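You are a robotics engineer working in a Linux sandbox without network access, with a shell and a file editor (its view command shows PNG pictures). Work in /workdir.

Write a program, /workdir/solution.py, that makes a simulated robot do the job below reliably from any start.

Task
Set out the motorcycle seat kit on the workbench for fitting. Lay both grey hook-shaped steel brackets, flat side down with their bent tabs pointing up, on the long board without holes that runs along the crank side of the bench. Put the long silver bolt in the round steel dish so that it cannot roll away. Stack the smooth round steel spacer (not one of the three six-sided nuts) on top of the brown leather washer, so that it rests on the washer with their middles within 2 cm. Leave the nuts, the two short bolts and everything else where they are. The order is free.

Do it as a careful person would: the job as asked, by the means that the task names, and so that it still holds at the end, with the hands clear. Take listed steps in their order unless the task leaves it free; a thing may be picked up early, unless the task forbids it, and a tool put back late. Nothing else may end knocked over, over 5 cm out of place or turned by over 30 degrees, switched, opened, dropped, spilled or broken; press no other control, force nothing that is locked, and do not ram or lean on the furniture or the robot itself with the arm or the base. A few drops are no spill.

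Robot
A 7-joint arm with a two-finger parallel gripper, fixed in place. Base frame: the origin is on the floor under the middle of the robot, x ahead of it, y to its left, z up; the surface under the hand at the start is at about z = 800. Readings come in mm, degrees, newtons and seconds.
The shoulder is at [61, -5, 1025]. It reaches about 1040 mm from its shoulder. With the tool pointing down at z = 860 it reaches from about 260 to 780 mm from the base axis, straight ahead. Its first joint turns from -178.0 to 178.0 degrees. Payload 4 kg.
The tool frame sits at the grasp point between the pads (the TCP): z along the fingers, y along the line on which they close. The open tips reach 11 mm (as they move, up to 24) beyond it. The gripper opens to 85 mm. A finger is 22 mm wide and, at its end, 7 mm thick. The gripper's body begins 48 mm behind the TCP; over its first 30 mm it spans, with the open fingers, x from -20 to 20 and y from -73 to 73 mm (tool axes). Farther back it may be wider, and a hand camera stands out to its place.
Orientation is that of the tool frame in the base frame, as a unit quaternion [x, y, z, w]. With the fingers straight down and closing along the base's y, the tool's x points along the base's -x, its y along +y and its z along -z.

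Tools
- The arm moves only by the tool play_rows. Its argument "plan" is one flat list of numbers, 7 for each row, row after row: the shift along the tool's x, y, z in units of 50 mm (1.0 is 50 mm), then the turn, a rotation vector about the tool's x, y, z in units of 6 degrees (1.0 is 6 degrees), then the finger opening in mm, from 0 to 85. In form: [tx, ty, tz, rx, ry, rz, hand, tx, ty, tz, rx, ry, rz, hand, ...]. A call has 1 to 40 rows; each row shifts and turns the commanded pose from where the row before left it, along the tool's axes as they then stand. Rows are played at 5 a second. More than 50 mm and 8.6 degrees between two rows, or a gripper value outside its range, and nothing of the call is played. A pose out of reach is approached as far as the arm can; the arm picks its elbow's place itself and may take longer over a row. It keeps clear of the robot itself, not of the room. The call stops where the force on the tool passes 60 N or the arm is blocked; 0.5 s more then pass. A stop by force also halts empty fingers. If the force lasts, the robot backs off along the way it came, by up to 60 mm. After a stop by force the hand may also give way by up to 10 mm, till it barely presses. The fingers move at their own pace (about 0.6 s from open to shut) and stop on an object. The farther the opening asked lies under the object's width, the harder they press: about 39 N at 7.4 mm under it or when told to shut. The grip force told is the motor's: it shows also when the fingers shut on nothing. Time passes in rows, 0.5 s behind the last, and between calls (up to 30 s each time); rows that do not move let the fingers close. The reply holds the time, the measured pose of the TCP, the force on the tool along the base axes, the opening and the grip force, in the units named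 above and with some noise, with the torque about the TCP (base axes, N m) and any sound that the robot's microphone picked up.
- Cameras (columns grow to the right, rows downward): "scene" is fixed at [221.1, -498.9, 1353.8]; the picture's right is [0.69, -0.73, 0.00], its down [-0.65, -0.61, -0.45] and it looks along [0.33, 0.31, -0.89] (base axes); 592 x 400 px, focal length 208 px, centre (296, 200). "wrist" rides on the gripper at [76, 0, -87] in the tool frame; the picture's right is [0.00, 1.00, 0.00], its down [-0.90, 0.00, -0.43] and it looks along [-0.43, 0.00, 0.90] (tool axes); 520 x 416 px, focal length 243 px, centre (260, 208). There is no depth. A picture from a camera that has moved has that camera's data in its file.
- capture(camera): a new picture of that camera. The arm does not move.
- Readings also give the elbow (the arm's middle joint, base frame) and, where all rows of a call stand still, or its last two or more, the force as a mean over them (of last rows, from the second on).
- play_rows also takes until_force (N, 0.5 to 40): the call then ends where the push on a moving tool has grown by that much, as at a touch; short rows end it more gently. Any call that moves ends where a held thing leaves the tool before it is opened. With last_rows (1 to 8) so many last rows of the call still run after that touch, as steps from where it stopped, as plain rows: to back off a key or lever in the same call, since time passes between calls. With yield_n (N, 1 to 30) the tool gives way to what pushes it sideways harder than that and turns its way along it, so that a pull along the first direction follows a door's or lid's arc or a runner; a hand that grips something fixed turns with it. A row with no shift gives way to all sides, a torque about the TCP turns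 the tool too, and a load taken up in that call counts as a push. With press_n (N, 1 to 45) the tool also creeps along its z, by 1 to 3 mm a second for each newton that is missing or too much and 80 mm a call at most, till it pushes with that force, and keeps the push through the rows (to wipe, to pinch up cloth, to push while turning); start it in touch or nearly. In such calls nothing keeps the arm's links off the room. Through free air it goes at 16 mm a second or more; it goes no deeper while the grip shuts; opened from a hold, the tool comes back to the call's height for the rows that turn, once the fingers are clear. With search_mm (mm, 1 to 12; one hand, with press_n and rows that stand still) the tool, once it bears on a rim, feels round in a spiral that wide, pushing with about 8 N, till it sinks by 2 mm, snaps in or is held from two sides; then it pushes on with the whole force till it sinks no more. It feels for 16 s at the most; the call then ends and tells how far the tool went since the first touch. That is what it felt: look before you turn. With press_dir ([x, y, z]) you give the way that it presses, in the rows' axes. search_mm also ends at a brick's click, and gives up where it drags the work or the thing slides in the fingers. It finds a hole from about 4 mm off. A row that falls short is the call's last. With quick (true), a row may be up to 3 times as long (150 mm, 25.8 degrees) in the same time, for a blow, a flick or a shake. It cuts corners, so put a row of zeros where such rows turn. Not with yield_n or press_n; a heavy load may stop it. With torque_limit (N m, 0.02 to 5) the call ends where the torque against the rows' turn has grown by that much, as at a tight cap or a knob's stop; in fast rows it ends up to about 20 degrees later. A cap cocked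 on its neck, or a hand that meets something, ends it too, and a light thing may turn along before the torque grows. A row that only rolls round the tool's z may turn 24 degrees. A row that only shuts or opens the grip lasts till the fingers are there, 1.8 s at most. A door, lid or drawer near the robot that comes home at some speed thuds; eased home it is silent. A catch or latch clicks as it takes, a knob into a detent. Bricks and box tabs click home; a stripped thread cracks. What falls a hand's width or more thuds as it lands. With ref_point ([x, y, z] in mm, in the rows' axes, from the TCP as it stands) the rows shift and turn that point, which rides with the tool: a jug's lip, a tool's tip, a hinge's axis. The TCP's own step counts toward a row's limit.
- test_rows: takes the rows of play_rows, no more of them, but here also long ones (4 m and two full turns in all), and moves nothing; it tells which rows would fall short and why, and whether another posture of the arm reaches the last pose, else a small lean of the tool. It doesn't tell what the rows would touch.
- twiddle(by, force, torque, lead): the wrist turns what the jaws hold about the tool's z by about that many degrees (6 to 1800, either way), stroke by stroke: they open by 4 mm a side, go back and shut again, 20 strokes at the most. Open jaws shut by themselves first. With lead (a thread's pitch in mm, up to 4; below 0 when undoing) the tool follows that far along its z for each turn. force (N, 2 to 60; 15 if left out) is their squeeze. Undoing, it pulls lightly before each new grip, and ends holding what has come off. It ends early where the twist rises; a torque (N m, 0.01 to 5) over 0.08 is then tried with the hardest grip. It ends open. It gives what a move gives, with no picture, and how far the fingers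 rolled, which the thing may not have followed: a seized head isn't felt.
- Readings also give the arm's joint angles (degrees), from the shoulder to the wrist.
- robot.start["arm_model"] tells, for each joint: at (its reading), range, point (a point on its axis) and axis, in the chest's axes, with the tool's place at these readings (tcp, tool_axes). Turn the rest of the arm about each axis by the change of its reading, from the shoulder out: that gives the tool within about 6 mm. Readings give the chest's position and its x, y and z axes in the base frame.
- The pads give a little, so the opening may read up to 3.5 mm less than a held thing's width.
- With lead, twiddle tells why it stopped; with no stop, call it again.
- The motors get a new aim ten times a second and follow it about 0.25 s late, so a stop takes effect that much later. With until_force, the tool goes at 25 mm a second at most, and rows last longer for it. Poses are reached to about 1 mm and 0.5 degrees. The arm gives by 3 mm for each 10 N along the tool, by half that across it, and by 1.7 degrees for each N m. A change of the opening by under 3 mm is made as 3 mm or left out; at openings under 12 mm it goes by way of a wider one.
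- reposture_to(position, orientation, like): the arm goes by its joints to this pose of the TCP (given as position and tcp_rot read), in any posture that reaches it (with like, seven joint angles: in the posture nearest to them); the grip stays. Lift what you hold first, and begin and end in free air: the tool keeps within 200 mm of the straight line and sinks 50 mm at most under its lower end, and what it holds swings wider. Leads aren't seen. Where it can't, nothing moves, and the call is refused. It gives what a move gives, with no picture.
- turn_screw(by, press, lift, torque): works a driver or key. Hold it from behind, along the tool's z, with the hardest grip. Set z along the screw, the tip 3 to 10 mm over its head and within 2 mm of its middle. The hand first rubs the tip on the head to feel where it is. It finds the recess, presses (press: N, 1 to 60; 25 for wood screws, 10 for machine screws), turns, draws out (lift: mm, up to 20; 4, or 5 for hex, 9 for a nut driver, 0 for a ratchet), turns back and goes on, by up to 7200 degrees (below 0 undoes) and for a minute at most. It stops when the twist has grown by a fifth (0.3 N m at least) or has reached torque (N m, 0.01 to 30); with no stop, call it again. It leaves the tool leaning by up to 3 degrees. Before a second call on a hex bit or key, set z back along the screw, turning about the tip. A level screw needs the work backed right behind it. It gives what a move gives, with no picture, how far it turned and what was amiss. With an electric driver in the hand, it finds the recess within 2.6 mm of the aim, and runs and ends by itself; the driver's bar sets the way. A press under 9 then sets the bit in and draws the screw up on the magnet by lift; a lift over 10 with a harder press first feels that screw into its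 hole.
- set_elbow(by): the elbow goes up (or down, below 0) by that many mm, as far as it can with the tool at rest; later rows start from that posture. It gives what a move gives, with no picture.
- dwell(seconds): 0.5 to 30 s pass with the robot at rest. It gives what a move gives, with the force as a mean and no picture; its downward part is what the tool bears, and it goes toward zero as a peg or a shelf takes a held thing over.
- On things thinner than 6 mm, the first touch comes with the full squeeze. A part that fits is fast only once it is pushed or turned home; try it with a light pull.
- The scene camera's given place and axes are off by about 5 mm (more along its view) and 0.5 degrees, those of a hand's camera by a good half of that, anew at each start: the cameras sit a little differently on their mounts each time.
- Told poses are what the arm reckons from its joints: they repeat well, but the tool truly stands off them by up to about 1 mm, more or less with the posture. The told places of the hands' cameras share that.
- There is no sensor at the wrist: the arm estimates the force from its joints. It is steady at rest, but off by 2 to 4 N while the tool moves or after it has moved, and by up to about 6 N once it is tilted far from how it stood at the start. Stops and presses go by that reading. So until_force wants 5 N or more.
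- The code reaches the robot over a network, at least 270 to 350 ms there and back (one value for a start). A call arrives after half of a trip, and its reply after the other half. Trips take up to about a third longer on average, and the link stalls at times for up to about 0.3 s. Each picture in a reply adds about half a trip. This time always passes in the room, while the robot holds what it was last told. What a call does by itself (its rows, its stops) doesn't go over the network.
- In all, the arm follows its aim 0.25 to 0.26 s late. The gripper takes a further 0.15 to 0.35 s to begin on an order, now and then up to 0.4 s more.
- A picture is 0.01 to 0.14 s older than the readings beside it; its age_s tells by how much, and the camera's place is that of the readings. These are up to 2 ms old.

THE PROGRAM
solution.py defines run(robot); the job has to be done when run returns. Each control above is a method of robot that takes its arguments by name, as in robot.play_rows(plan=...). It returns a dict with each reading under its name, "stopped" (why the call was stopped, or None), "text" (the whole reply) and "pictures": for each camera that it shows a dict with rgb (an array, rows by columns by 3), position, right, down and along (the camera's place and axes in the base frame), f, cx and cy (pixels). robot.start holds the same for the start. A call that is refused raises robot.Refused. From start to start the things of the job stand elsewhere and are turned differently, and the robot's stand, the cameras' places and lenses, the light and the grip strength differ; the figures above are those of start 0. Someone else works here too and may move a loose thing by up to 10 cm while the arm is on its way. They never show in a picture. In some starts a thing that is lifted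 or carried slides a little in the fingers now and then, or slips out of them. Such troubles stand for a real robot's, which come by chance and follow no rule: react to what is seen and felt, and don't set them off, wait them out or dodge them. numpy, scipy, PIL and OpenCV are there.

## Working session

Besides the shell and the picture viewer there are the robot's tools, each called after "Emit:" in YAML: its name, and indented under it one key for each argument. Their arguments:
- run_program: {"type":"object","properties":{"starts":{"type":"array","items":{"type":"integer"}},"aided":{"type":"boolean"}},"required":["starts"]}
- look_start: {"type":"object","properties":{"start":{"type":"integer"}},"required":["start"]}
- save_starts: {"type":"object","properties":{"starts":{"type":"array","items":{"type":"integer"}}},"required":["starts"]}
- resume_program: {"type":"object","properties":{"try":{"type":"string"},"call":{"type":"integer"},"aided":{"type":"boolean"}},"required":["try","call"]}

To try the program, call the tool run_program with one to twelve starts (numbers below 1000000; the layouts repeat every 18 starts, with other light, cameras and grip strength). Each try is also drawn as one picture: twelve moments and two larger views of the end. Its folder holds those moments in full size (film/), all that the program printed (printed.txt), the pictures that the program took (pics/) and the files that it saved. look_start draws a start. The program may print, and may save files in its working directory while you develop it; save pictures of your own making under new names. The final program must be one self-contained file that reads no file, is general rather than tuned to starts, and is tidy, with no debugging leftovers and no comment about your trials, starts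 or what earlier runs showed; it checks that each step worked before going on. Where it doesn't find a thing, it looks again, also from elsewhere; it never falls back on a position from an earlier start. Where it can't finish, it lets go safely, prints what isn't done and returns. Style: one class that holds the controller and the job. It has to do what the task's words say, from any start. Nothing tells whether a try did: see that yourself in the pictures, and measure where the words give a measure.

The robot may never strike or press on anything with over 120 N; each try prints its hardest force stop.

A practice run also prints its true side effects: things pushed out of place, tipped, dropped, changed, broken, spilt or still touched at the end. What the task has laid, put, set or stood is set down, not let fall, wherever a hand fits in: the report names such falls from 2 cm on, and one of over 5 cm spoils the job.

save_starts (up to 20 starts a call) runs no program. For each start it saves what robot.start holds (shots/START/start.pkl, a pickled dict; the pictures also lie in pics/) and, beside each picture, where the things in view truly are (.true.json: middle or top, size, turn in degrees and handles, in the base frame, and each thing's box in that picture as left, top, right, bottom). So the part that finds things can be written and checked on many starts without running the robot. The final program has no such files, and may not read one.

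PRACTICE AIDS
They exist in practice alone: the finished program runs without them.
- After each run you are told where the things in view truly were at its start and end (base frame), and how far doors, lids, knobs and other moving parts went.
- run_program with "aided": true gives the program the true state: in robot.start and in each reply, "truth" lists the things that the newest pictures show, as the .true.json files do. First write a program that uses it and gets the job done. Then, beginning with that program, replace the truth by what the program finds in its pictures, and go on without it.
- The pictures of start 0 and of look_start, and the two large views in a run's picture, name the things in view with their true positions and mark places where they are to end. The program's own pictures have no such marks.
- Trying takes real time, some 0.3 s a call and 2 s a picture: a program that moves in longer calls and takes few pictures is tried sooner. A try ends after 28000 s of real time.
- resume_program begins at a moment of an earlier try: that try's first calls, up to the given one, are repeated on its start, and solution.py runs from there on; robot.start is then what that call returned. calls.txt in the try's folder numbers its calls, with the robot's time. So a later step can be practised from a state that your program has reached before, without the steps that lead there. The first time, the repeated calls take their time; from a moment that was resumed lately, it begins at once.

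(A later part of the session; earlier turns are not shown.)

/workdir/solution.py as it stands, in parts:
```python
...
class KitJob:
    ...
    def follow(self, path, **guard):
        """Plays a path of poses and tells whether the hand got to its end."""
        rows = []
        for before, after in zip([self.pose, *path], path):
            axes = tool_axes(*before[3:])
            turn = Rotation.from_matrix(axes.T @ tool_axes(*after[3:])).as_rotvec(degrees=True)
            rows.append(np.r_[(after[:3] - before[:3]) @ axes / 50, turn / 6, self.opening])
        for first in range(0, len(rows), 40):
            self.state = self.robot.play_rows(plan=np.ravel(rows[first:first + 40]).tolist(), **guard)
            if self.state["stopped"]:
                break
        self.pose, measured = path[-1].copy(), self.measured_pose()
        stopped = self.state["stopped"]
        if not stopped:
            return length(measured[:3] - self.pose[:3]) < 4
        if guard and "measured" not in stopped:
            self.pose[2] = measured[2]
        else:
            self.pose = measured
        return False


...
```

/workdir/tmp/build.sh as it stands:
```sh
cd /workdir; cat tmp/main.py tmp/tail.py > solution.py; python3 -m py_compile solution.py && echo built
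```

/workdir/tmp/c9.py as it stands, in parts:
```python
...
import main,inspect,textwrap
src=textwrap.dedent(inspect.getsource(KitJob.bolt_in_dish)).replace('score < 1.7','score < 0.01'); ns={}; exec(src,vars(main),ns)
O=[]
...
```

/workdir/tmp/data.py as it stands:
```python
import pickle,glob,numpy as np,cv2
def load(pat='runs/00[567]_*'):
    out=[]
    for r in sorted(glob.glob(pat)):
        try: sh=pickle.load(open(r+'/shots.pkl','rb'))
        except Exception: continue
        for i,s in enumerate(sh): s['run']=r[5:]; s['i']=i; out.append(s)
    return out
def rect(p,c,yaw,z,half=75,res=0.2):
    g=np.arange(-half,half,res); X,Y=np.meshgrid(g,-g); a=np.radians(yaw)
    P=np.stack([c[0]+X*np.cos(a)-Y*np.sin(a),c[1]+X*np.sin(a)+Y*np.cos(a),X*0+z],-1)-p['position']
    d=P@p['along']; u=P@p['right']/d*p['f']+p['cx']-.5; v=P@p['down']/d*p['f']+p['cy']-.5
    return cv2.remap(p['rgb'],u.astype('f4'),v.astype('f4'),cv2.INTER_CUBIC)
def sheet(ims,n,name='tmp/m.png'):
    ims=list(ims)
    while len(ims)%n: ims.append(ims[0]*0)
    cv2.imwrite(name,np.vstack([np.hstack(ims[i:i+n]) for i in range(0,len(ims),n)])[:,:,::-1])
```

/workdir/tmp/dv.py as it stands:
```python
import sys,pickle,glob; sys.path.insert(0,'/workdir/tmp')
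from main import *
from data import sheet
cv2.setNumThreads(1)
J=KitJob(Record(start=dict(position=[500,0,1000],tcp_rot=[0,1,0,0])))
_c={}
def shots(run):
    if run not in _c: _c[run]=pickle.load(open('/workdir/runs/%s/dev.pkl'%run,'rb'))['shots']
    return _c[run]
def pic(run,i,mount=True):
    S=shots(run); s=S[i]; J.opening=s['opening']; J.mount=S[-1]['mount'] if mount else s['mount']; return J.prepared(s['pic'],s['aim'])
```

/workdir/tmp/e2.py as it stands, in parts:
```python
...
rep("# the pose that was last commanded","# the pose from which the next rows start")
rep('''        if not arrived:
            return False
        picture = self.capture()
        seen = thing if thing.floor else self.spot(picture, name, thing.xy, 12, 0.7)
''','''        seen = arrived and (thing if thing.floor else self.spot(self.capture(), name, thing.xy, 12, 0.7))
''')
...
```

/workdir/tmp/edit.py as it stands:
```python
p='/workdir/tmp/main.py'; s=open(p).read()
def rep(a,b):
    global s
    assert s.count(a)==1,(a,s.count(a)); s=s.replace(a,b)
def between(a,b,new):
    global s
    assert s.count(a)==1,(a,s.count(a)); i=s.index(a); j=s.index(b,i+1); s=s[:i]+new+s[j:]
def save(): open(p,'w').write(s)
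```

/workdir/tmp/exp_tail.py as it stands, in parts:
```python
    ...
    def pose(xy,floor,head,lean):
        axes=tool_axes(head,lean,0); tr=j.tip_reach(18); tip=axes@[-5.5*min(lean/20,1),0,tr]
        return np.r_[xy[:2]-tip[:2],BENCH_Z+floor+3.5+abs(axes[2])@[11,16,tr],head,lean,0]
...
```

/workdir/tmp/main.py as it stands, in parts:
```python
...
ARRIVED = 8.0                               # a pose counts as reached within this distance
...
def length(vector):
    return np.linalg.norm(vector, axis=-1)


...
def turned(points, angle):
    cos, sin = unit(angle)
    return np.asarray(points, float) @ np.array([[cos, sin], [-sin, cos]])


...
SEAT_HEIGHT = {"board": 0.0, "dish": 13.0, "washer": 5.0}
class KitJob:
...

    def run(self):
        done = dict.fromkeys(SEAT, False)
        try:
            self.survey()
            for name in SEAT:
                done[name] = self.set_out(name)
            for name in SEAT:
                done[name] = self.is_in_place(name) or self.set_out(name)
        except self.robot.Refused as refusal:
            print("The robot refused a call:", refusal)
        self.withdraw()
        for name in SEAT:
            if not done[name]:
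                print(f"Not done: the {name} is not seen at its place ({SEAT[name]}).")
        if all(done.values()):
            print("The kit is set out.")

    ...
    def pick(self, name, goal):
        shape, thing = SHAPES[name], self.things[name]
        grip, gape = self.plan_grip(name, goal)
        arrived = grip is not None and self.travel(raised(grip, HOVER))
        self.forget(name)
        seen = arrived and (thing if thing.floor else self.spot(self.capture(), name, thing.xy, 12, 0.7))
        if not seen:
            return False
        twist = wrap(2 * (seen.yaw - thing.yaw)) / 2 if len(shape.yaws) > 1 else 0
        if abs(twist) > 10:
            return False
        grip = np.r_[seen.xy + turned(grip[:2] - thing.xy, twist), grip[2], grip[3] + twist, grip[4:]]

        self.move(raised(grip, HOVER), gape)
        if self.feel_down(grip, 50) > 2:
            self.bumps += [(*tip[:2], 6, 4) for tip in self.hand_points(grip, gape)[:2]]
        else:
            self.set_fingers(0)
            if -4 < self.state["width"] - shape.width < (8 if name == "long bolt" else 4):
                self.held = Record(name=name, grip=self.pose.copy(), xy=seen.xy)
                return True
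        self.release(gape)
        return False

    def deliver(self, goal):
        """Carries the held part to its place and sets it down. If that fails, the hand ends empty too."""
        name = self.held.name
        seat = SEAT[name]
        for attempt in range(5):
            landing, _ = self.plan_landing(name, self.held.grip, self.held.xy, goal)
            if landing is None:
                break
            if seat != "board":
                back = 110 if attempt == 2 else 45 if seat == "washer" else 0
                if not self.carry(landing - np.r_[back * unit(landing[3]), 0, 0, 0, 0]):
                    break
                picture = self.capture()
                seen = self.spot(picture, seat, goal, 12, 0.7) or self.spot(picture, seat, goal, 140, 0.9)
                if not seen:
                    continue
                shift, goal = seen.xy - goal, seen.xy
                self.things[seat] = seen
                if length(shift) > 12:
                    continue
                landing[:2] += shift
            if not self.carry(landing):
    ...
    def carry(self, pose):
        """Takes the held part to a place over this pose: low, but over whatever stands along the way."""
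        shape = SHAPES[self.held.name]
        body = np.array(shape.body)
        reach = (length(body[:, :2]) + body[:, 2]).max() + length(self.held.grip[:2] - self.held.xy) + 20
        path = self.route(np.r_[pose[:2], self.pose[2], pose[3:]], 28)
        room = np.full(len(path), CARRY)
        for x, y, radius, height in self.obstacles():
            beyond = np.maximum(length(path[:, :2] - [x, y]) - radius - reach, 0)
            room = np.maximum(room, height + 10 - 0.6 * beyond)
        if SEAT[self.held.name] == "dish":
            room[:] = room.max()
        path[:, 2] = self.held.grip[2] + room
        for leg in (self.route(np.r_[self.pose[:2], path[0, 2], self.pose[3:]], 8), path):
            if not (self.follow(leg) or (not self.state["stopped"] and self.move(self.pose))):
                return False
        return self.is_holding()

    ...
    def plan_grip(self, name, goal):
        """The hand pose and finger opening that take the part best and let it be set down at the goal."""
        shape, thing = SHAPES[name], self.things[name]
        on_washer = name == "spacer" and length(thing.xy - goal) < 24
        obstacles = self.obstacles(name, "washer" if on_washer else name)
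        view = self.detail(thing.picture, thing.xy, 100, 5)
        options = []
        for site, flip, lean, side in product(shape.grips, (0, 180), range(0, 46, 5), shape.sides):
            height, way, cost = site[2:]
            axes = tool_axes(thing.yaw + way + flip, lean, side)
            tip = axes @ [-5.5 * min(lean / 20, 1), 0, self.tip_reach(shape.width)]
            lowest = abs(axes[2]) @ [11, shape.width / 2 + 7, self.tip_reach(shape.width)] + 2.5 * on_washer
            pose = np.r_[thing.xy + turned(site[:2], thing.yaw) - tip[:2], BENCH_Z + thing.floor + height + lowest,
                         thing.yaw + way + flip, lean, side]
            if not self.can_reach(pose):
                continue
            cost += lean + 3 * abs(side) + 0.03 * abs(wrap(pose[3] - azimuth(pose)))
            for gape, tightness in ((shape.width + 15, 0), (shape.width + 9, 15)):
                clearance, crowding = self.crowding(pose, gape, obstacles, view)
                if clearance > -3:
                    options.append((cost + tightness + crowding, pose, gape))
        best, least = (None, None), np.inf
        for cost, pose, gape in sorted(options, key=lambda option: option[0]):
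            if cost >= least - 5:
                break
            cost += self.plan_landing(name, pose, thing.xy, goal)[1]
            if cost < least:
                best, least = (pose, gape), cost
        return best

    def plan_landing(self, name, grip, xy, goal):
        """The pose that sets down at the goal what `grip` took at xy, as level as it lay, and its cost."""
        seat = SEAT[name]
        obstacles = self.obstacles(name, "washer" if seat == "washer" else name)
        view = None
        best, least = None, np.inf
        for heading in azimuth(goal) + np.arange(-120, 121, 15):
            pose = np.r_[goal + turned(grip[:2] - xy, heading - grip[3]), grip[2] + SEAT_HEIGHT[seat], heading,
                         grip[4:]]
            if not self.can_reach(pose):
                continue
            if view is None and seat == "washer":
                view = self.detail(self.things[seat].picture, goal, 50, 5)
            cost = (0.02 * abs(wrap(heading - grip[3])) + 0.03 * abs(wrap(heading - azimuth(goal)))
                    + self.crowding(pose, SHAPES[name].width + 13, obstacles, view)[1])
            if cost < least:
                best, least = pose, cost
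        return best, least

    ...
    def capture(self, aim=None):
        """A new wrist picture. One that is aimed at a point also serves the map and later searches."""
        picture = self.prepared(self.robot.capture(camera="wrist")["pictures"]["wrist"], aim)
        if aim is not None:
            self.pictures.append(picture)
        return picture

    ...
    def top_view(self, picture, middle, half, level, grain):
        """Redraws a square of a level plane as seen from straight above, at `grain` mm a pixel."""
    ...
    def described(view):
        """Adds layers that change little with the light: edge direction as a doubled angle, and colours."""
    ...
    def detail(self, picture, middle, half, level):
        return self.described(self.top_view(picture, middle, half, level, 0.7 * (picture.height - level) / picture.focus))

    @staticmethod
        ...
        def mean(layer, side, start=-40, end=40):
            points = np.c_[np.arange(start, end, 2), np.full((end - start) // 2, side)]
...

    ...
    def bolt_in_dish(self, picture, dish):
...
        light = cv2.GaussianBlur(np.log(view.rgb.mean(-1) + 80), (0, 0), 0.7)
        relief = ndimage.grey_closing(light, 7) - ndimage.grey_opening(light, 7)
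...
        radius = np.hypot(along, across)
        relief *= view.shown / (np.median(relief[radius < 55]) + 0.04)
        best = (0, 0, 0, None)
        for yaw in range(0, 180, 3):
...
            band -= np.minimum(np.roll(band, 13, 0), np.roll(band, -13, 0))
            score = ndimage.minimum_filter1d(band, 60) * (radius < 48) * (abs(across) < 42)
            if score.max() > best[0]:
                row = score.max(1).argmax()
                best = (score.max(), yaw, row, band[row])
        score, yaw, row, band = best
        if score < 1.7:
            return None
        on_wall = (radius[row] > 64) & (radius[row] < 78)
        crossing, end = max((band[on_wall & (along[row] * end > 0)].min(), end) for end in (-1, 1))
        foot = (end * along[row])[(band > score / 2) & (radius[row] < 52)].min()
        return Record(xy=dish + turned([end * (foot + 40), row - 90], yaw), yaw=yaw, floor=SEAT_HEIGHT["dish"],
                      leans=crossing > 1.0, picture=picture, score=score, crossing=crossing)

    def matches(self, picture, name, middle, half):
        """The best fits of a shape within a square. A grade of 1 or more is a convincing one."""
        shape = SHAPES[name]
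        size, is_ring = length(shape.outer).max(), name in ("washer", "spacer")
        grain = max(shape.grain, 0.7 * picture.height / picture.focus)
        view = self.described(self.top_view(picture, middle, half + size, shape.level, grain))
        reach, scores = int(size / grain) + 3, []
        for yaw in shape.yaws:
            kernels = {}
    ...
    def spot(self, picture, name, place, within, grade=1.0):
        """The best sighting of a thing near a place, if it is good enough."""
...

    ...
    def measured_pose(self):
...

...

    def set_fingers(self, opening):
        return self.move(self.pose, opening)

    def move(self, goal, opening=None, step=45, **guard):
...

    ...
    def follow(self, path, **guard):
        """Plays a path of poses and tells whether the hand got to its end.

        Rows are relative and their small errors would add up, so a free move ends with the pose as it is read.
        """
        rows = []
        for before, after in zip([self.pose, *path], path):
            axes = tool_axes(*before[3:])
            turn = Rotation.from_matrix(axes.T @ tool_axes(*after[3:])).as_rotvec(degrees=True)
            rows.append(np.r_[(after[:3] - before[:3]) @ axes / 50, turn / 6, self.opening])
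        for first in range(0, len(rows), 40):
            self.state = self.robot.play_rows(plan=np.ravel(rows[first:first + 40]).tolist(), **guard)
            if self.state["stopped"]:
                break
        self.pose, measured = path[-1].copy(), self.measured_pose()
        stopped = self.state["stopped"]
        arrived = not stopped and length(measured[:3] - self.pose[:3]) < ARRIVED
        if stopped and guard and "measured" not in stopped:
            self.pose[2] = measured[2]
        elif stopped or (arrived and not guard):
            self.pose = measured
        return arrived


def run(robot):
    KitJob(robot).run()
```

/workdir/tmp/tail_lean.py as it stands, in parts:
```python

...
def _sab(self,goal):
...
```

Emit:
run_program:
  starts: [64]
  aided: true

```text
start 64: the program ran to its end; ended at 119 s after 70 calls; force stops 0; side effects: none; picture: runs/026_start64/film.png
truly, at the start (base frame, mm): right seat bracket middle [719.0, -10.0, 816.0], turned -90.0 degrees; bench front strip top [310.0, 396.0, 800.0], turned -90.0 degrees; left seat bracket middle [681.0, 137.0, 816.0], turned -90.0 degrees; long bolt middle [734.0, 136.0, 806.0], turned 12.0 degrees; steel parts dish middle [890.0, -100.0, 821.0], turned -90.0 degrees; steel spacer middle [776.0, -93.0, 805.0], turned -138.0 degrees; leather washer middle [873.0, 115.0, 803.0], turned 17.0 degrees; vice jaw middle [576.0, 133.0, 789.0], slid to 0.0 (shut -2.0, open 65.0); lock nut middle [785.0, 182.0, 805.0], turned -82.0 degrees; lock nut middle [788.0, 158.0, 805.0], turned -52.0 degrees; lock nut middle [789.0, 138.0, 805.0], turned -70.0 degrees; zip bag middle [786.0, 138.0, 800.0], its own corners [[650.0, 194.0, 800.0], [674.0, 43.0, 801.0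], [918.0, 81.0, 801.0], [895.0, 232.0, 801.0]], 100% lying open
truly, at the end (base frame, mm): right seat bracket middle [719.0, -10.0, 816.0], turned -90.0 degrees; bench front strip top [310.0, 396.0, 800.0], turned -90.0 degrees; left seat bracket middle [681.0, 137.0, 816.0], turned -90.0 degrees; long bolt middle [734.0, 136.0, 806.0], turned 12.0 degrees; steel parts dish middle [890.0, -100.0, 821.0], turned -90.0 degrees; steel spacer middle [776.0, -93.0, 805.0], turned -138.0 degrees; vice jaw middle [576.0, 133.0, 789.0], slid to 0.0 (shut -2.0, open 65.0); zip bag middle [786.0, 138.0, 800.0], its own corners [[650.0, 194.0, 800.0], [674.0, 43.0, 801.0], [918.0, 81.0, 801.0], [895.0, 232.0, 801.0]], 100% lying open; right vice crank middle [253.0, -182.0, 739.0], turned to 0.0 degrees (shut -144.0, open 4680.0)
truly, parts that move: vice jaw slides from -2 (shut) to 65 (open) mm: 0 at the start, 0 to 0 on the way, 0 at the end; left vice crank turns from -144 (shut) to 4680 (open) degrees: 0 at the start, 0 to 0 on the way, 0 at the end; right vice crank turns from -144 (shut) to 4680 (open) degrees: 0 at the start, 0 to 0 on the way, 0 at the end
start [-0.1  0.2 -0.2] [-0.1  0.1 -0.1] [-0.1  0.1 -0.1  0.1 -0.2 -0.1]
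far  [-0.1 -0.2 -0.5] [-0.2  0.2 -0.1] [-0.2  0.2 -0.2 -0.1 -0.2  0.1]
down [0.3 0.1 0.9] [0.  0.1 0.1] [ 0.   0.1  0.2 -0.1 -0.2  0.1]
feel [ 0.4 -0.1 -0.3] [ 0.4 -0.1 -0.1] [ 0.4 -0.1 -0.2 -0.1 -0.2  0.1]
far  [-1.1 -0.7  0.1] [ 0.5 -0.8  0.4] [ 0.5 -0.8  0.5  0.   0.1  0.1]
down [-0.1 -0.3  0.1] [ 0.3 -0.8  0.1] [ 0.3 -0.8  0.1  0.   0.1  0.1]
feel [ 0.3 -0.5 -0.2] [ 0.4 -0.4  0.2] [ 0.3 -0.4  0.1  0.   0.1  0.1]
far  [ 0.4 -0.6  0. ] [ 0.3 -0.1  0.2] [ 0.3 -0.1  0.1  0.1 -0.1  0.1]
down [0.3 0.2 0. ] [0.3 0.  0.3] [ 0.3  0.   0.2  0.1 -0.1  0.1]
feel [ 0.1 -0.1  0.1] [0.2 0.  0.2] [ 0.2  0.   0.2  0.1 -0.1  0.1]
far  [ 1.  -1.   0.3] [ 0.7 -0.7  0.1] [ 0.7 -0.7  0.   0.1 -0.2 -0.1]
down [ 0.9 -0.3  0.1] [ 0.9 -0.3  0. ] [ 0.9 -0.3  0.   0.1 -0.2 -0.1]
feel [ 0.8 -0.4 -0.1] [ 0.9 -0.7  0.7] [ 0.9 -0.7  0.5  0.1 -0.2 -0.1]
far  [ 1.  -0.5  0.3] [ 1.1 -0.4  0.5] [ 1.1 -0.4  0.4  0.  -0.   0.1]
down [ 0.7 -0.2  0.5] [ 0.9 -0.3  0.2] [ 0.9 -0.3  0.3  0.  -0.   0.1]
feel [ 0.8 -0.7  0.1] [ 0.8 -0.6  0.4] [ 0.8 -0.6  0.3  0.  -0.   0.1]
far  [ 1.6 -0.8  0.6] [ 1.6 -0.8  0.5] [ 1.6 -0.8  0.6  0.  -0.   0.2]
down [ 1.7 -0.9 -0.3] [ 1.8 -0.8  0. ] [ 1.8 -0.8 -0.1  0.  -0.   0.2]
feel [ 1.  -0.5  0. ] [ 1.  -0.6  0. ] [ 1.  -0.5  0.   0.  -0.   0.2]
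```

```bash
cd /workdir/tmp && cat > e3.py <<'E'
from edit import *
rep('''        """Plays a path of poses and tells whether the hand got to its end.

        Rows are relative and their small errors would add up, so a free move ends with the pose as it is read.
        """
''','''        """Plays a path of poses and tells whether the hand got to its end."""
''')
between('''        stopped = self.state["stopped"]
        arrived =''','\n\ndef run(','''        stopped = self.state["stopped"]
        if not stopped:
            return length(measured[:3] - self.pose[:3]) < ARRIVED
        if guard and "measured" not in stopped:
            self.pose[2] = measured[2]
        else:
            self.pose = measured
        return False
''')
rep('''    def set_fingers(self, opening):
''','''    def settle(self):
        """Rows are relative, so their small errors add up; a reading at rest takes them out again."""
        if self.move(self.pose):
            self.pose = self.measured_pose()

    def set_fingers(self, opening):
''')
between('''        seen = arrived and (thing''','''        if not seen:''','''        if not arrived:
            return False
        self.settle()
        seen = thing if thing.floor else self.spot(self.capture(), name, thing.xy, 12, 0.7)
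''')
rep('''                picture = self.capture()
                seen = self.spot(picture, seat''','''                self.settle()
                picture = self.capture()
                seen = self.spot(picture, seat''')
rep("grip=self.pose.copy(), xy=seen.xy)","grip=self.pose.copy(), thing=seen)")
rep("self.plan_landing(name, self.held.grip, self.held.xy, goal)","self.plan_landing(name, self.held.grip, self.held.thing, goal)")
rep("length(self.held.grip[:2] - self.held.xy)","length(self.held.grip[:2] - self.held.thing.xy)")
rep("self.plan_landing(name, pose, thing.xy, goal)","self.plan_landing(name, pose, thing, goal)")
rep('''    def plan_landing(self, name, grip, xy, goal):
        """The pose that sets down at the goal what `grip` took at xy, as level as it lay, and its cost."""
''','''    def plan_landing(self, name, grip, thing, goal):
        """The pose that sets a thing down at the goal, as level as it lay when `grip` took it, and its cost."""
''')
rep('''            pose = np.r_[goal + turned(grip[:2] - xy, heading - grip[3]), grip[2] + SEAT_HEIGHT[seat], heading,
                         grip[4:]]
''','''            pose = np.r_[goal + turned(grip[:2] - thing.xy, heading - grip[3]),
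                         grip[2] - thing.floor + SEAT_HEIGHT[seat], heading, grip[4:]]
''')
between('''        foot = (end''','    def matches(','''        inside_rim = np.array([end * (np.sqrt(72 ** 2 - (row - 90) ** 2) - 30), row - 90])
        return Record(xy=dish + turned(inside_rim, yaw), yaw=yaw, floor=SEAT_HEIGHT["dish"], picture=picture,
                      leans=crossing > 1.0, score=score, crossing=crossing)

''')
save()
E
python3 e3.py; sed -i 's/self.held.xy/self.held.thing/' tail_lean.py; cd /workdir && cat tmp/main.py tmp/tail.py tmp/tail_lean.py > solution.py && python3 -m py_compile solution.py && echo ok
```

```text
ok
```

Emit:
run_program:
  starts: [63,38,51,58]
  aided: true

```text
start 63: the program ran to its end; ended at 157 s after 64 calls; force stops 0; side effects: none; picture: runs/027_start63/film.png
truly, at the start (base frame, mm): right seat bracket middle [728.0, -104.0, 816.0], turned 69.0 degrees; bench front strip top [310.0, 346.0, 800.0], turned -90.0 degrees; left seat bracket middle [681.0, 87.0, 816.0], turned -90.0 degrees; long bolt middle [734.0, 86.0, 806.0], turned 12.0 degrees; steel parts dish middle [891.0, -126.0, 821.0], turned 6.0 degrees; steel spacer middle [828.0, -256.0, 805.0], turned 121.0 degrees; leather washer middle [887.0, 157.0, 803.0], turned 39.0 degrees; vice jaw middle [576.0, 83.0, 789.0], slid to 0.0 (shut -2.0, open 65.0)
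truly, at the end (base frame, mm): right seat bracket middle [728.0, -104.0, 816.0], turned 69.0 degrees; left seat bracket middle [681.0, 87.0, 816.0], turned -90.0 degrees; long bolt middle [887.0, -122.0, 819.0], turned 73.0 degrees; steel parts dish middle [891.0, -126.0, 821.0], turned 6.0 degrees; steel spacer middle [828.0, -256.0, 805.0], turned 121.0 degrees; leather washer middle [887.0, 157.0, 803.0], turned 39.0 degrees; bench dog middle [1009.0, -212.0, 796.0], turned -87.0 degrees; bench dog middle [1011.0, -1.0, 796.0], turned -89.0 degrees; zip bag middle [786.0, 88.0, 800.0], its own corners [[650.0, 144.0, 801.0], [674.0, -7.0, 801.0], [918.0, 31.0, 801.0], [895.0, 182.0, 800.0]], 100% lying open; lock nut middle [788.0, 108.0, 805.0], turned -52.0 degrees; short bolt middle [822.0, 121.0, 806.0], turned -59.0 degrees; short bolt middle [819.0, 141.0, 806.0], turned -60.0 degrees; bench dog middle [1009.0, 177.0, 796.0], turned -92.0 degrees; vice jaw middle [576.0, 83.0, 789.0], slid to 0.0 (shut -2.0, open 65.0)
truly, parts that move: vice jaw slides from -2 (shut) to 65 (open) mm: 0 at the start, 0 to 0 on the way, 0 at the end; left vice crank turns from -144 (shut) to 4680 (open) degrees: 0 at the start, 0 to 0 on the way, 0 at the end; right vice crank turns from -144 (shut) to 4680 (open) degrees: 0 at the start, 0 to 0 on the way, 0 at the end
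offset [-45.  24.]
RESULT True
pics 17 cpu 30

start 38: the program ran to its end; ended at 105 s after 43 calls; force stops 0; side effects: none; picture: runs/027_start38/film.png
truly, at the start (base frame, mm): right seat bracket middle [490.0, -469.0, 816.0], turned -180.0 degrees; bench front strip top [897.0, -60.0, 800.0], turned 180.0 degrees; left seat bracket middle [637.0, -431.0, 816.0], turned 180.0 degrees; long bolt middle [637.0, -484.0, 806.0], turned -78.0 degrees; steel parts dish middle [354.0, -630.0, 821.0], turned 95.0 degrees; steel spacer middle [390.0, -440.0, 805.0], turned 72.0 degrees; leather washer middle [605.0, -601.0, 803.0], turned -133.0 degrees
truly, at the end (base frame, mm): right seat bracket middle [490.0, -469.0, 816.0], turned -180.0 degrees; bench front strip top [897.0, -60.0, 800.0], turned 180.0 degrees; long bolt middle [341.0, -628.0, 819.0], turned -24.0 degrees; steel parts dish middle [354.0, -630.0, 821.0], turned 95.0 degrees; steel spacer middle [390.0, -440.0, 805.0], turned 72.0 degrees; bench dog middle [338.0, -759.0, 796.0], turned -177.0 degrees; bench dog middle [549.0, -761.0, 796.0], turned -179.0 degrees; zip bag middle [638.0, -536.0, 800.0], its own corners [[694.0, -400.0, 801.0], [543.0, -424.0, 801.0], [581.0, -668.0, 801.0], [732.0, -645.0, 801.0]], 100% lying open; vice jaw middle [633.0, -326.0, 789.0], slid to 0.0 (shut -2.0, open 65.0)
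truly, parts that move: vice jaw slides from -2 (shut) to 65 (open) mm: 0 at the start, 0 to 0 on the way, 0 at the end; right vice crank turns from -144 (shut) to 4680 (open) degrees: 0 at the start, 0 to 0 on the way, 0 at the end
offset [-25.  41.]
RESULT True
pics 14 cpu 26

start 51: the program ran to its end; ended at 110 s after 43 calls; force stops 0; side effects: none; picture: runs/027_start51/film.png
truly, at the start (base frame, mm): right seat bracket middle [440.0, -319.0, 816.0], turned -180.0 degrees; bench front strip top [846.0, 90.0, 800.0], turned -180.0 degrees; left seat bracket middle [587.0, -281.0, 816.0], turned 180.0 degrees; long bolt middle [587.0, -334.0, 806.0], turned -78.0 degrees; steel parts dish middle [369.0, -484.0, 821.0], turned 13.0 degrees; steel spacer middle [327.0, -355.0, 805.0], turned -54.0 degrees; leather washer middle [617.0, -468.0, 803.0], turned 178.0 degrees; bench dog middle [288.0, -609.0, 796.0], turned -177.0 degrees
truly, at the end (base frame, mm): right seat bracket middle [440.0, -319.0, 816.0], turned -180.0 degrees; bench front strip top [846.0, 90.0, 800.0], turned -180.0 degrees; left seat bracket middle [587.0, -281.0, 816.0], turned 180.0 degrees; long bolt middle [359.0, -460.0, 834.0], turned -148.0 degrees; steel parts dish middle [369.0, -484.0, 821.0], turned 13.0 degrees; steel spacer middle [327.0, -355.0, 805.0], turned -54.0 degrees; leather washer middle [617.0, -468.0, 803.0], turned 178.0 degrees; bench dog middle [288.0, -609.0, 796.0], turned -177.0 degrees; bench dog middle [499.0, -611.0, 796.0], turned -179.0 degrees; lock nut middle [588.0, -389.0, 805.0], turned -160.0 degrees; zip bag middle [588.0, -386.0, 800.0], its own corners [[644.0, -250.0, 801.0], [493.0, -274.0, 801.0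], [531.0, -518.0, 801.0], [682.0, -495.0, 801.0]], 100% lying open; vice jaw middle [583.0, -176.0, 789.0], slid to 0.0 (shut -2.0, open 65.0); bench dog middle [677.0, -609.0, 796.0], turned 178.0 degrees
truly, parts that move: right vice crank turns from -144 (shut) to 4680 (open) degrees: 0 at the start, 0 to 0 on the way, 0 at the end; vice jaw slides from -2 (shut) to 65 (open) mm: 0 at the start, 0 to 0 on the way, 0 at the end
offset [-14.  29.]
RESULT True
pics 14 cpu 25

start 58: the program ran to its end; ended at 187 s after 74 calls; force stops 0; side effects: none; picture: runs/027_start58/film.png
truly, at the start (base frame, mm): right seat bracket middle [705.0, -48.0, 816.0], turned -9.0 degrees; bench front strip top [310.0, 346.0, 800.0], turned -90.0 degrees; left seat bracket middle [681.0, 87.0, 816.0], turned -90.0 degrees; long bolt middle [734.0, 86.0, 806.0], turned 12.0 degrees; steel parts dish middle [877.0, -157.0, 821.0], turned 105.0 degrees; steel spacer middle [711.0, -214.0, 805.0], turned 124.0 degrees; right vice crank middle [253.0, -232.0, 739.0], turned to 0.0 degrees (shut -144.0, open 4680.0)
truly, at the end (base frame, mm): right seat bracket middle [705.0, -48.0, 816.0], turned -9.0 degrees; bench front strip top [310.0, 346.0, 800.0], turned -90.0 degrees; left seat bracket middle [681.0, 87.0, 816.0], turned -90.0 degrees; long bolt middle [884.0, -165.0, 819.0], turned -98.0 degrees; steel parts dish middle [877.0, -157.0, 821.0], turned 105.0 degrees; steel spacer middle [711.0, -214.0, 805.0], turned 124.0 degrees; leather washer middle [899.0, 71.0, 803.0], turned 178.0 degrees; bench dog middle [1009.0, -212.0, 796.0], turned -87.0 degrees; bench dog middle [1011.0, -1.0, 796.0], turned -89.0 degrees; lock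 nut middle [789.0, 88.0, 805.0], turned -70.0 degrees; zip bag middle [786.0, 88.0, 800.0], its own corners [[650.0, 144.0, 801.0], [674.0, -7.0, 801.0], [918.0, 31.0, 801.0], [895.0, 182.0, 801.0]], 100% lying open; lock nut middle [788.0, 108.0, 805.0], turned -52.0 degrees; short bolt middle [822.0, 121.0, 806.0], turned -59.0 degrees; lock nut middle [785.0, 132.0, 805.0], turned -82.0 degrees; short bolt middle [819.0, 141.0, 806.0], turned -60.0 degrees; vice jaw middle [576.0, 83.0, 789.0], slid to 0.0 (shut -2.0, open 65.0)
truly, parts that move: right vice crank turns from -144 (shut) to 4680 (open) degrees: 0 at the start, 0 to 0 on the way, 0 at the end; vice jaw slides from -2 (shut) to 65 (open) mm: 0 at the start, 0 to 0 on the way, 0 at the end; left vice crank turns from -144 (shut) to 4680 (open) degrees: 0 at the start, 0 to 0 on the way, 0 at the end
offset [-31.   5.]
RESULT True
pics 22 cpu 44
```

```bash
cd /workdir && for d in runs/027_*; do echo $d; sed -n '/calibrate/,$p' $d/log.txt | grep -E 'bolt_in|feel_down|follow|< (pick|deliver)|put_back|spot' | cut -c1-130 | head -24; done
```

```text
runs/027_start38
  . spot pic12 long bolt [640.7, -486.1] 12 0.7 = <[636.5, -482.7] y12 g1.51 s1.00> 
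  . feel_down [633.5, -483.4, 829.2, 12.5, 20.0, 0.0] 50 = 0.0 off [0.5, 0.3, 0.2, -0.2, 0.4, 0.0]
 < pick long bolt [352.8, -632.0] = True 
  . bolt_in_dish pic13 [354.1, -628.6] = <[359.3, -586.7] y72 leans=False 3.7 0.1> 
runs/027_start51
  . spot pic12 long bolt [586.3, -332.6] 12 0.7 = <[587.7, -332.9] y12 g1.33 s1.00> 
  . feel_down [587.7, -332.9, 826.9, 11.6, 0.0, 0.0] 50 = 0.0 off [-0.3, -0.1, 0.4, -0.0, 0.0, 0.1]
 < pick long bolt [369.8, -483.1] = True 
  . bolt_in_dish pic13 [369.8, -483.3] = <[349.8, -446.0] y129 leans=False 2.7 0.5> 
runs/027_start58
  . spot pic18 long bolt [729.8, 83.4] 12 0.7 = <[733.9, 89.9] y101 g1.49 s1.00> 
  . feel_down [732.9, 95.1, 829.2, 280.8, 25.0, 0.0] 50 = 0.0 off [0.3, -0.4, 0.4, 0.2, 0.0, -0.0]
 < pick long bolt [872.0, -158.9] = True 
  . bolt_in_dish pic19 [877.2, -156.7] = <[835.1, -162.4] y174 leans=True 4.6 4.4> 
  . feel_down [841.7, -163.1, 842.1, 354.0, 30.0, 0.0] 50 = 0.0 off [0.5, -0.3, 0.1, 0.2, -0.2, -0.1]
 < pick long bolt [877.2, -156.7] = True 
  . spot pic20 dish [877.2, -156.7] 12 0.7 = <[877.6, -157.1] y0 g0.83 s0.50> 
  . follow [884.1, -158.3, 832.1, -10.9, 30.0, 0.0] = False stopped in row 18: the force on the tool changed b w7.6 f29 
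  . feel_down [884.1, -158.3, 842.1, -10.9, 30.0, 0.0] 20 = -0.9 off [1.2, -0.7, 0.0, 0.2, 0.0, -0.1]
 < deliver [877.2, -156.7] = True 
  . bolt_in_dish pic21 [877.1, -157.2] = <[918.7, -164.2] y0 leans=False 2.3 0.2> 
runs/027_start63
  . spot pic13 long bolt [735.8, 85.6] 12 0.7 = <[734.3, 88.4] y101 g1.69 s1.00> 
  . feel_down [730.5, 107.3, 829.2, 281.3, 25.0, 0.0] 50 = 0.0 off [-0.2, -0.2, -0.3, 0.2, 0.0, 0.0]
 < pick long bolt [891.7, -129.2] = True 
  . bolt_in_dish pic14 [890.0, -125.9] = <[849.5, -112.7] y177 leans=True 2.6 2.2> 
  . feel_down [856.1, -113.1, 842.1, 357.0, 30.0, 0.0] 50 = 0.0 off [1.0, -0.2, 0.6, -0.2, 0.3, 0.3]
 < pick long bolt [890.0, -125.9] = True 
  . spot pic15 dish [890.0, -125.9] 12 0.7 = <[890.9, -125.9] y2 g1.04 s0.52> 
  . follow [897.4, -126.9, 832.1, -8.6, 30.0, 0.0] = False stopped in row 16: the force on the tool changed b w7.6 f32 
  . feel_down [897.4, -126.9, 842.1, -8.6, 30.0, 0.0] 20 = -0.1 off [-0.3, 0.1, 0.0, 0.1, 0.5, -0.1]
 < deliver [890.0, -125.9] = True 
  . bolt_in_dish pic16 [890.2, -125.7] = <[931.5, -133.7] y165 leans=False 3.0 0.1> 
```

```bash
cd /workdir/tmp && cat > d2.py <<'E'
from dv import *
ims=[]
for run,i in (('027_start51',13),('027_start38',13),('027_start58',20),('027_start58',21)):
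    S=shots(run); p=pic(run,i)
    xy=np.array(S[i]['truth']['steel parts dish']['centre'][:2])
    v=J.top_view(p,xy,100,25,0.6); ims.append(v.rgb.astype(np.uint8))
    print(S[i]['truth']['long bolt'])
cv2.imwrite('/workdir/tmp/m.png',np.hstack(ims)[...,::-1])
E
python3 d2.py
```

```text
{'name': 'long bolt', 'centre': [359.0, -460.0, 834.0], 'size': [15.0, 13.0, 100.0], 'yaw': -148.0, 'tilt': 75, 'foot_top_z': [814.0, 853.0]}
{'name': 'long bolt', 'centre': [341.0, -628.0, 819.0], 'size': [15.0, 13.0, 100.0], 'yaw': -24.0, 'tilt': 92, 'foot_top_z': [811.0, 827.0]}
{'name': 'long bolt', 'centre': [887.0, -158.0, 885.0], 'size': [15.0, 13.0, 100.0], 'yaw': -94.0, 'tilt': 108, 'foot_top_z': [861.0, 909.0]}
{'name': 'long bolt', 'centre': [884.0, -165.0, 819.0], 'size': [15.0, 13.0, 100.0], 'yaw': -98.0, 'tilt': 92, 'foot_top_z': [808.0, 830.0]}
```

View /workdir/tmp/m.png

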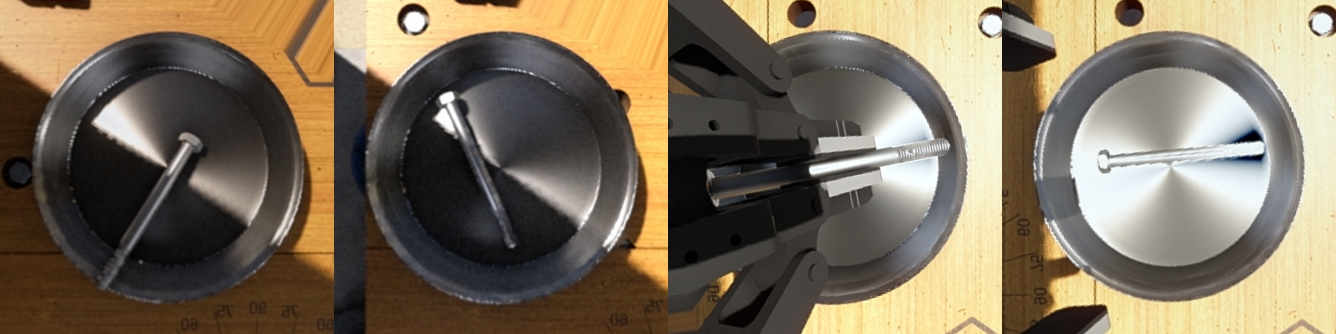

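```bash
cd /workdir/tmp && python3 c6.py dishes2 025 027 | tail -1 && cat > e4.py <<'E'
from edit import *
between('    def bolt_in_dish(','    def matches(','''    def bolt_in_dish(self, picture, dish):
        """The dish is smooth, so only the bolt draws a long, narrow band of fine detail on its floor or wall."""
        view = self.top_view(picture, dish, 90, SEAT_HEIGHT["dish"] + 12, 1.0)
        light = cv2.GaussianBlur(np.log(view.rgb.mean(-1) + 80), (0, 0), 0.7)
        relief = ndimage.grey_closing(light, 7) - ndimage.grey_opening(light, 7)
        across, along = np.mgrid[-90:90, -90:90]
        relief *= view.shown / (np.median(relief[np.hypot(along, across) < 55]) + 0.04)
        yaws, scores = range(0, 180, 3), []
        for yaw in yaws:
            band = cv2.blur(cv2.warpAffine(relief, cv2.getRotationMatrix2D((90, 90), yaw, 1), relief.shape), (12, 9))
            band -= np.minimum(np.roll(band, 13, 0), np.roll(band, -13, 0))
            scores.append(ndimage.minimum_filter1d(band, 60) * (abs(across) < 42))
        far_end = np.hypot(abs(along) + 30, across)
        anywhere, on_wall = np.array(scores) * (far_end < 78), np.array(scores) * (abs(far_end - 75) < 3)
        if anywhere.max() < 1.7:
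            return None
        turn, row, column = np.unravel_index(on_wall.argmax(), on_wall.shape)
        return Record(xy=dish + turned([column - 90, row - 90], yaws[turn]), yaw=yaws[turn], picture=picture,
                      floor=SEAT_HEIGHT["dish"], leans=on_wall.max() > 1.0, score=anywhere.max(), crossing=on_wall.max())

''')
save()
E
python3 e4.py; sed -i "s/replace('score < 1.7','score < 0.01')/replace('anywhere.max() < 1.7','False')/" c9.py; python3 c9.py dishes dishes2
```

```text
17 [5 3 9]
0 55 score [0.   0.06 0.07 0.07 0.13 0.15] [0.97 1.02 1.17 1.25 1.28 1.34] cross [0.   0.05 0.05 0.05 0.06 0.07] [0.36 0.36 0.39 0.46 0.54 0.56]
1 84 score [1.35 1.35 1.64 1.72 1.96 2.  ] [6.06 6.07 6.49 6.96 7.31 7.34] cross [0.12 0.13 0.15 0.16 0.17 0.17] [0.73 0.8  0.82 0.91 1.   1.01]
2 11 score [2.5  2.74 2.95 3.18 3.31 3.39] [3.39 3.43 3.58 4.64 6.7  6.92] cross [2.5  2.71 2.95 3.18 3.31 3.39] [3.39 3.43 3.58 4.39 6.25 6.52]
('023_start64', 22) [-1.4 -3.1] 177 6.92 6.25 [811.0, 863.0]
('023_start64', 29) [-1.5 -1.7] 174 6.70 6.52 [811.0, 863.0]
('025_start48', 53) [10.6  0. ] 174 3.18 3.18 [809.0, 860.0]
('025_start48', 59) [10.7  0. ] 171 2.95 2.95 [808.0, 861.0]
('025_start48', 65) [11.5 -0.8] 168 3.43 3.43 [808.0, 860.0]
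('025_start48', 71) [14.4 -0.3] 165 3.58 3.58 [809.0, 859.0]
('025_start48', 77) [15.8  0.7] 165 3.31 3.31 [809.0, 859.0]
('025_start48', 83) [14.8  0.3] 162 3.39 3.39 [809.0, 859.0]
('027_start51', 13) [16.3 -0. ] 117 2.74 2.71 [814.0, 853.0]
('027_start58', 19) [15.2  1.8] 171 4.64 4.39 [809.0, 857.0]
('027_start63', 14) [-2.2  0.2] 174 2.50 2.50 [810.0, 863.0]
```

```bash
cd /workdir/tmp && cat > e5.py <<'E'
from edit import *
rep('''leans=on_wall.max() > 1.0, score=anywhere.max(), crossing=on_wall.max())''','''leans=on_wall.max() >= 1.7)''')
rep('''        return self.described(self.top_view(picture, middle, half, level, 0.7 * (picture.height - level) / picture.focus))
''','''        grain = 0.7 * (picture.height - level) / picture.focus
        return self.described(self.top_view(picture, middle, half, level, grain))
''')
save()
E
python3 e5.py; awk 'length>120' main.py; sh build.sh; rm -rf ../runs/024_* ../runs/026_*; df -h /workdir | tail -1
```

```text
built
/dev/vda        252G  3.4G   78G   5% /
```

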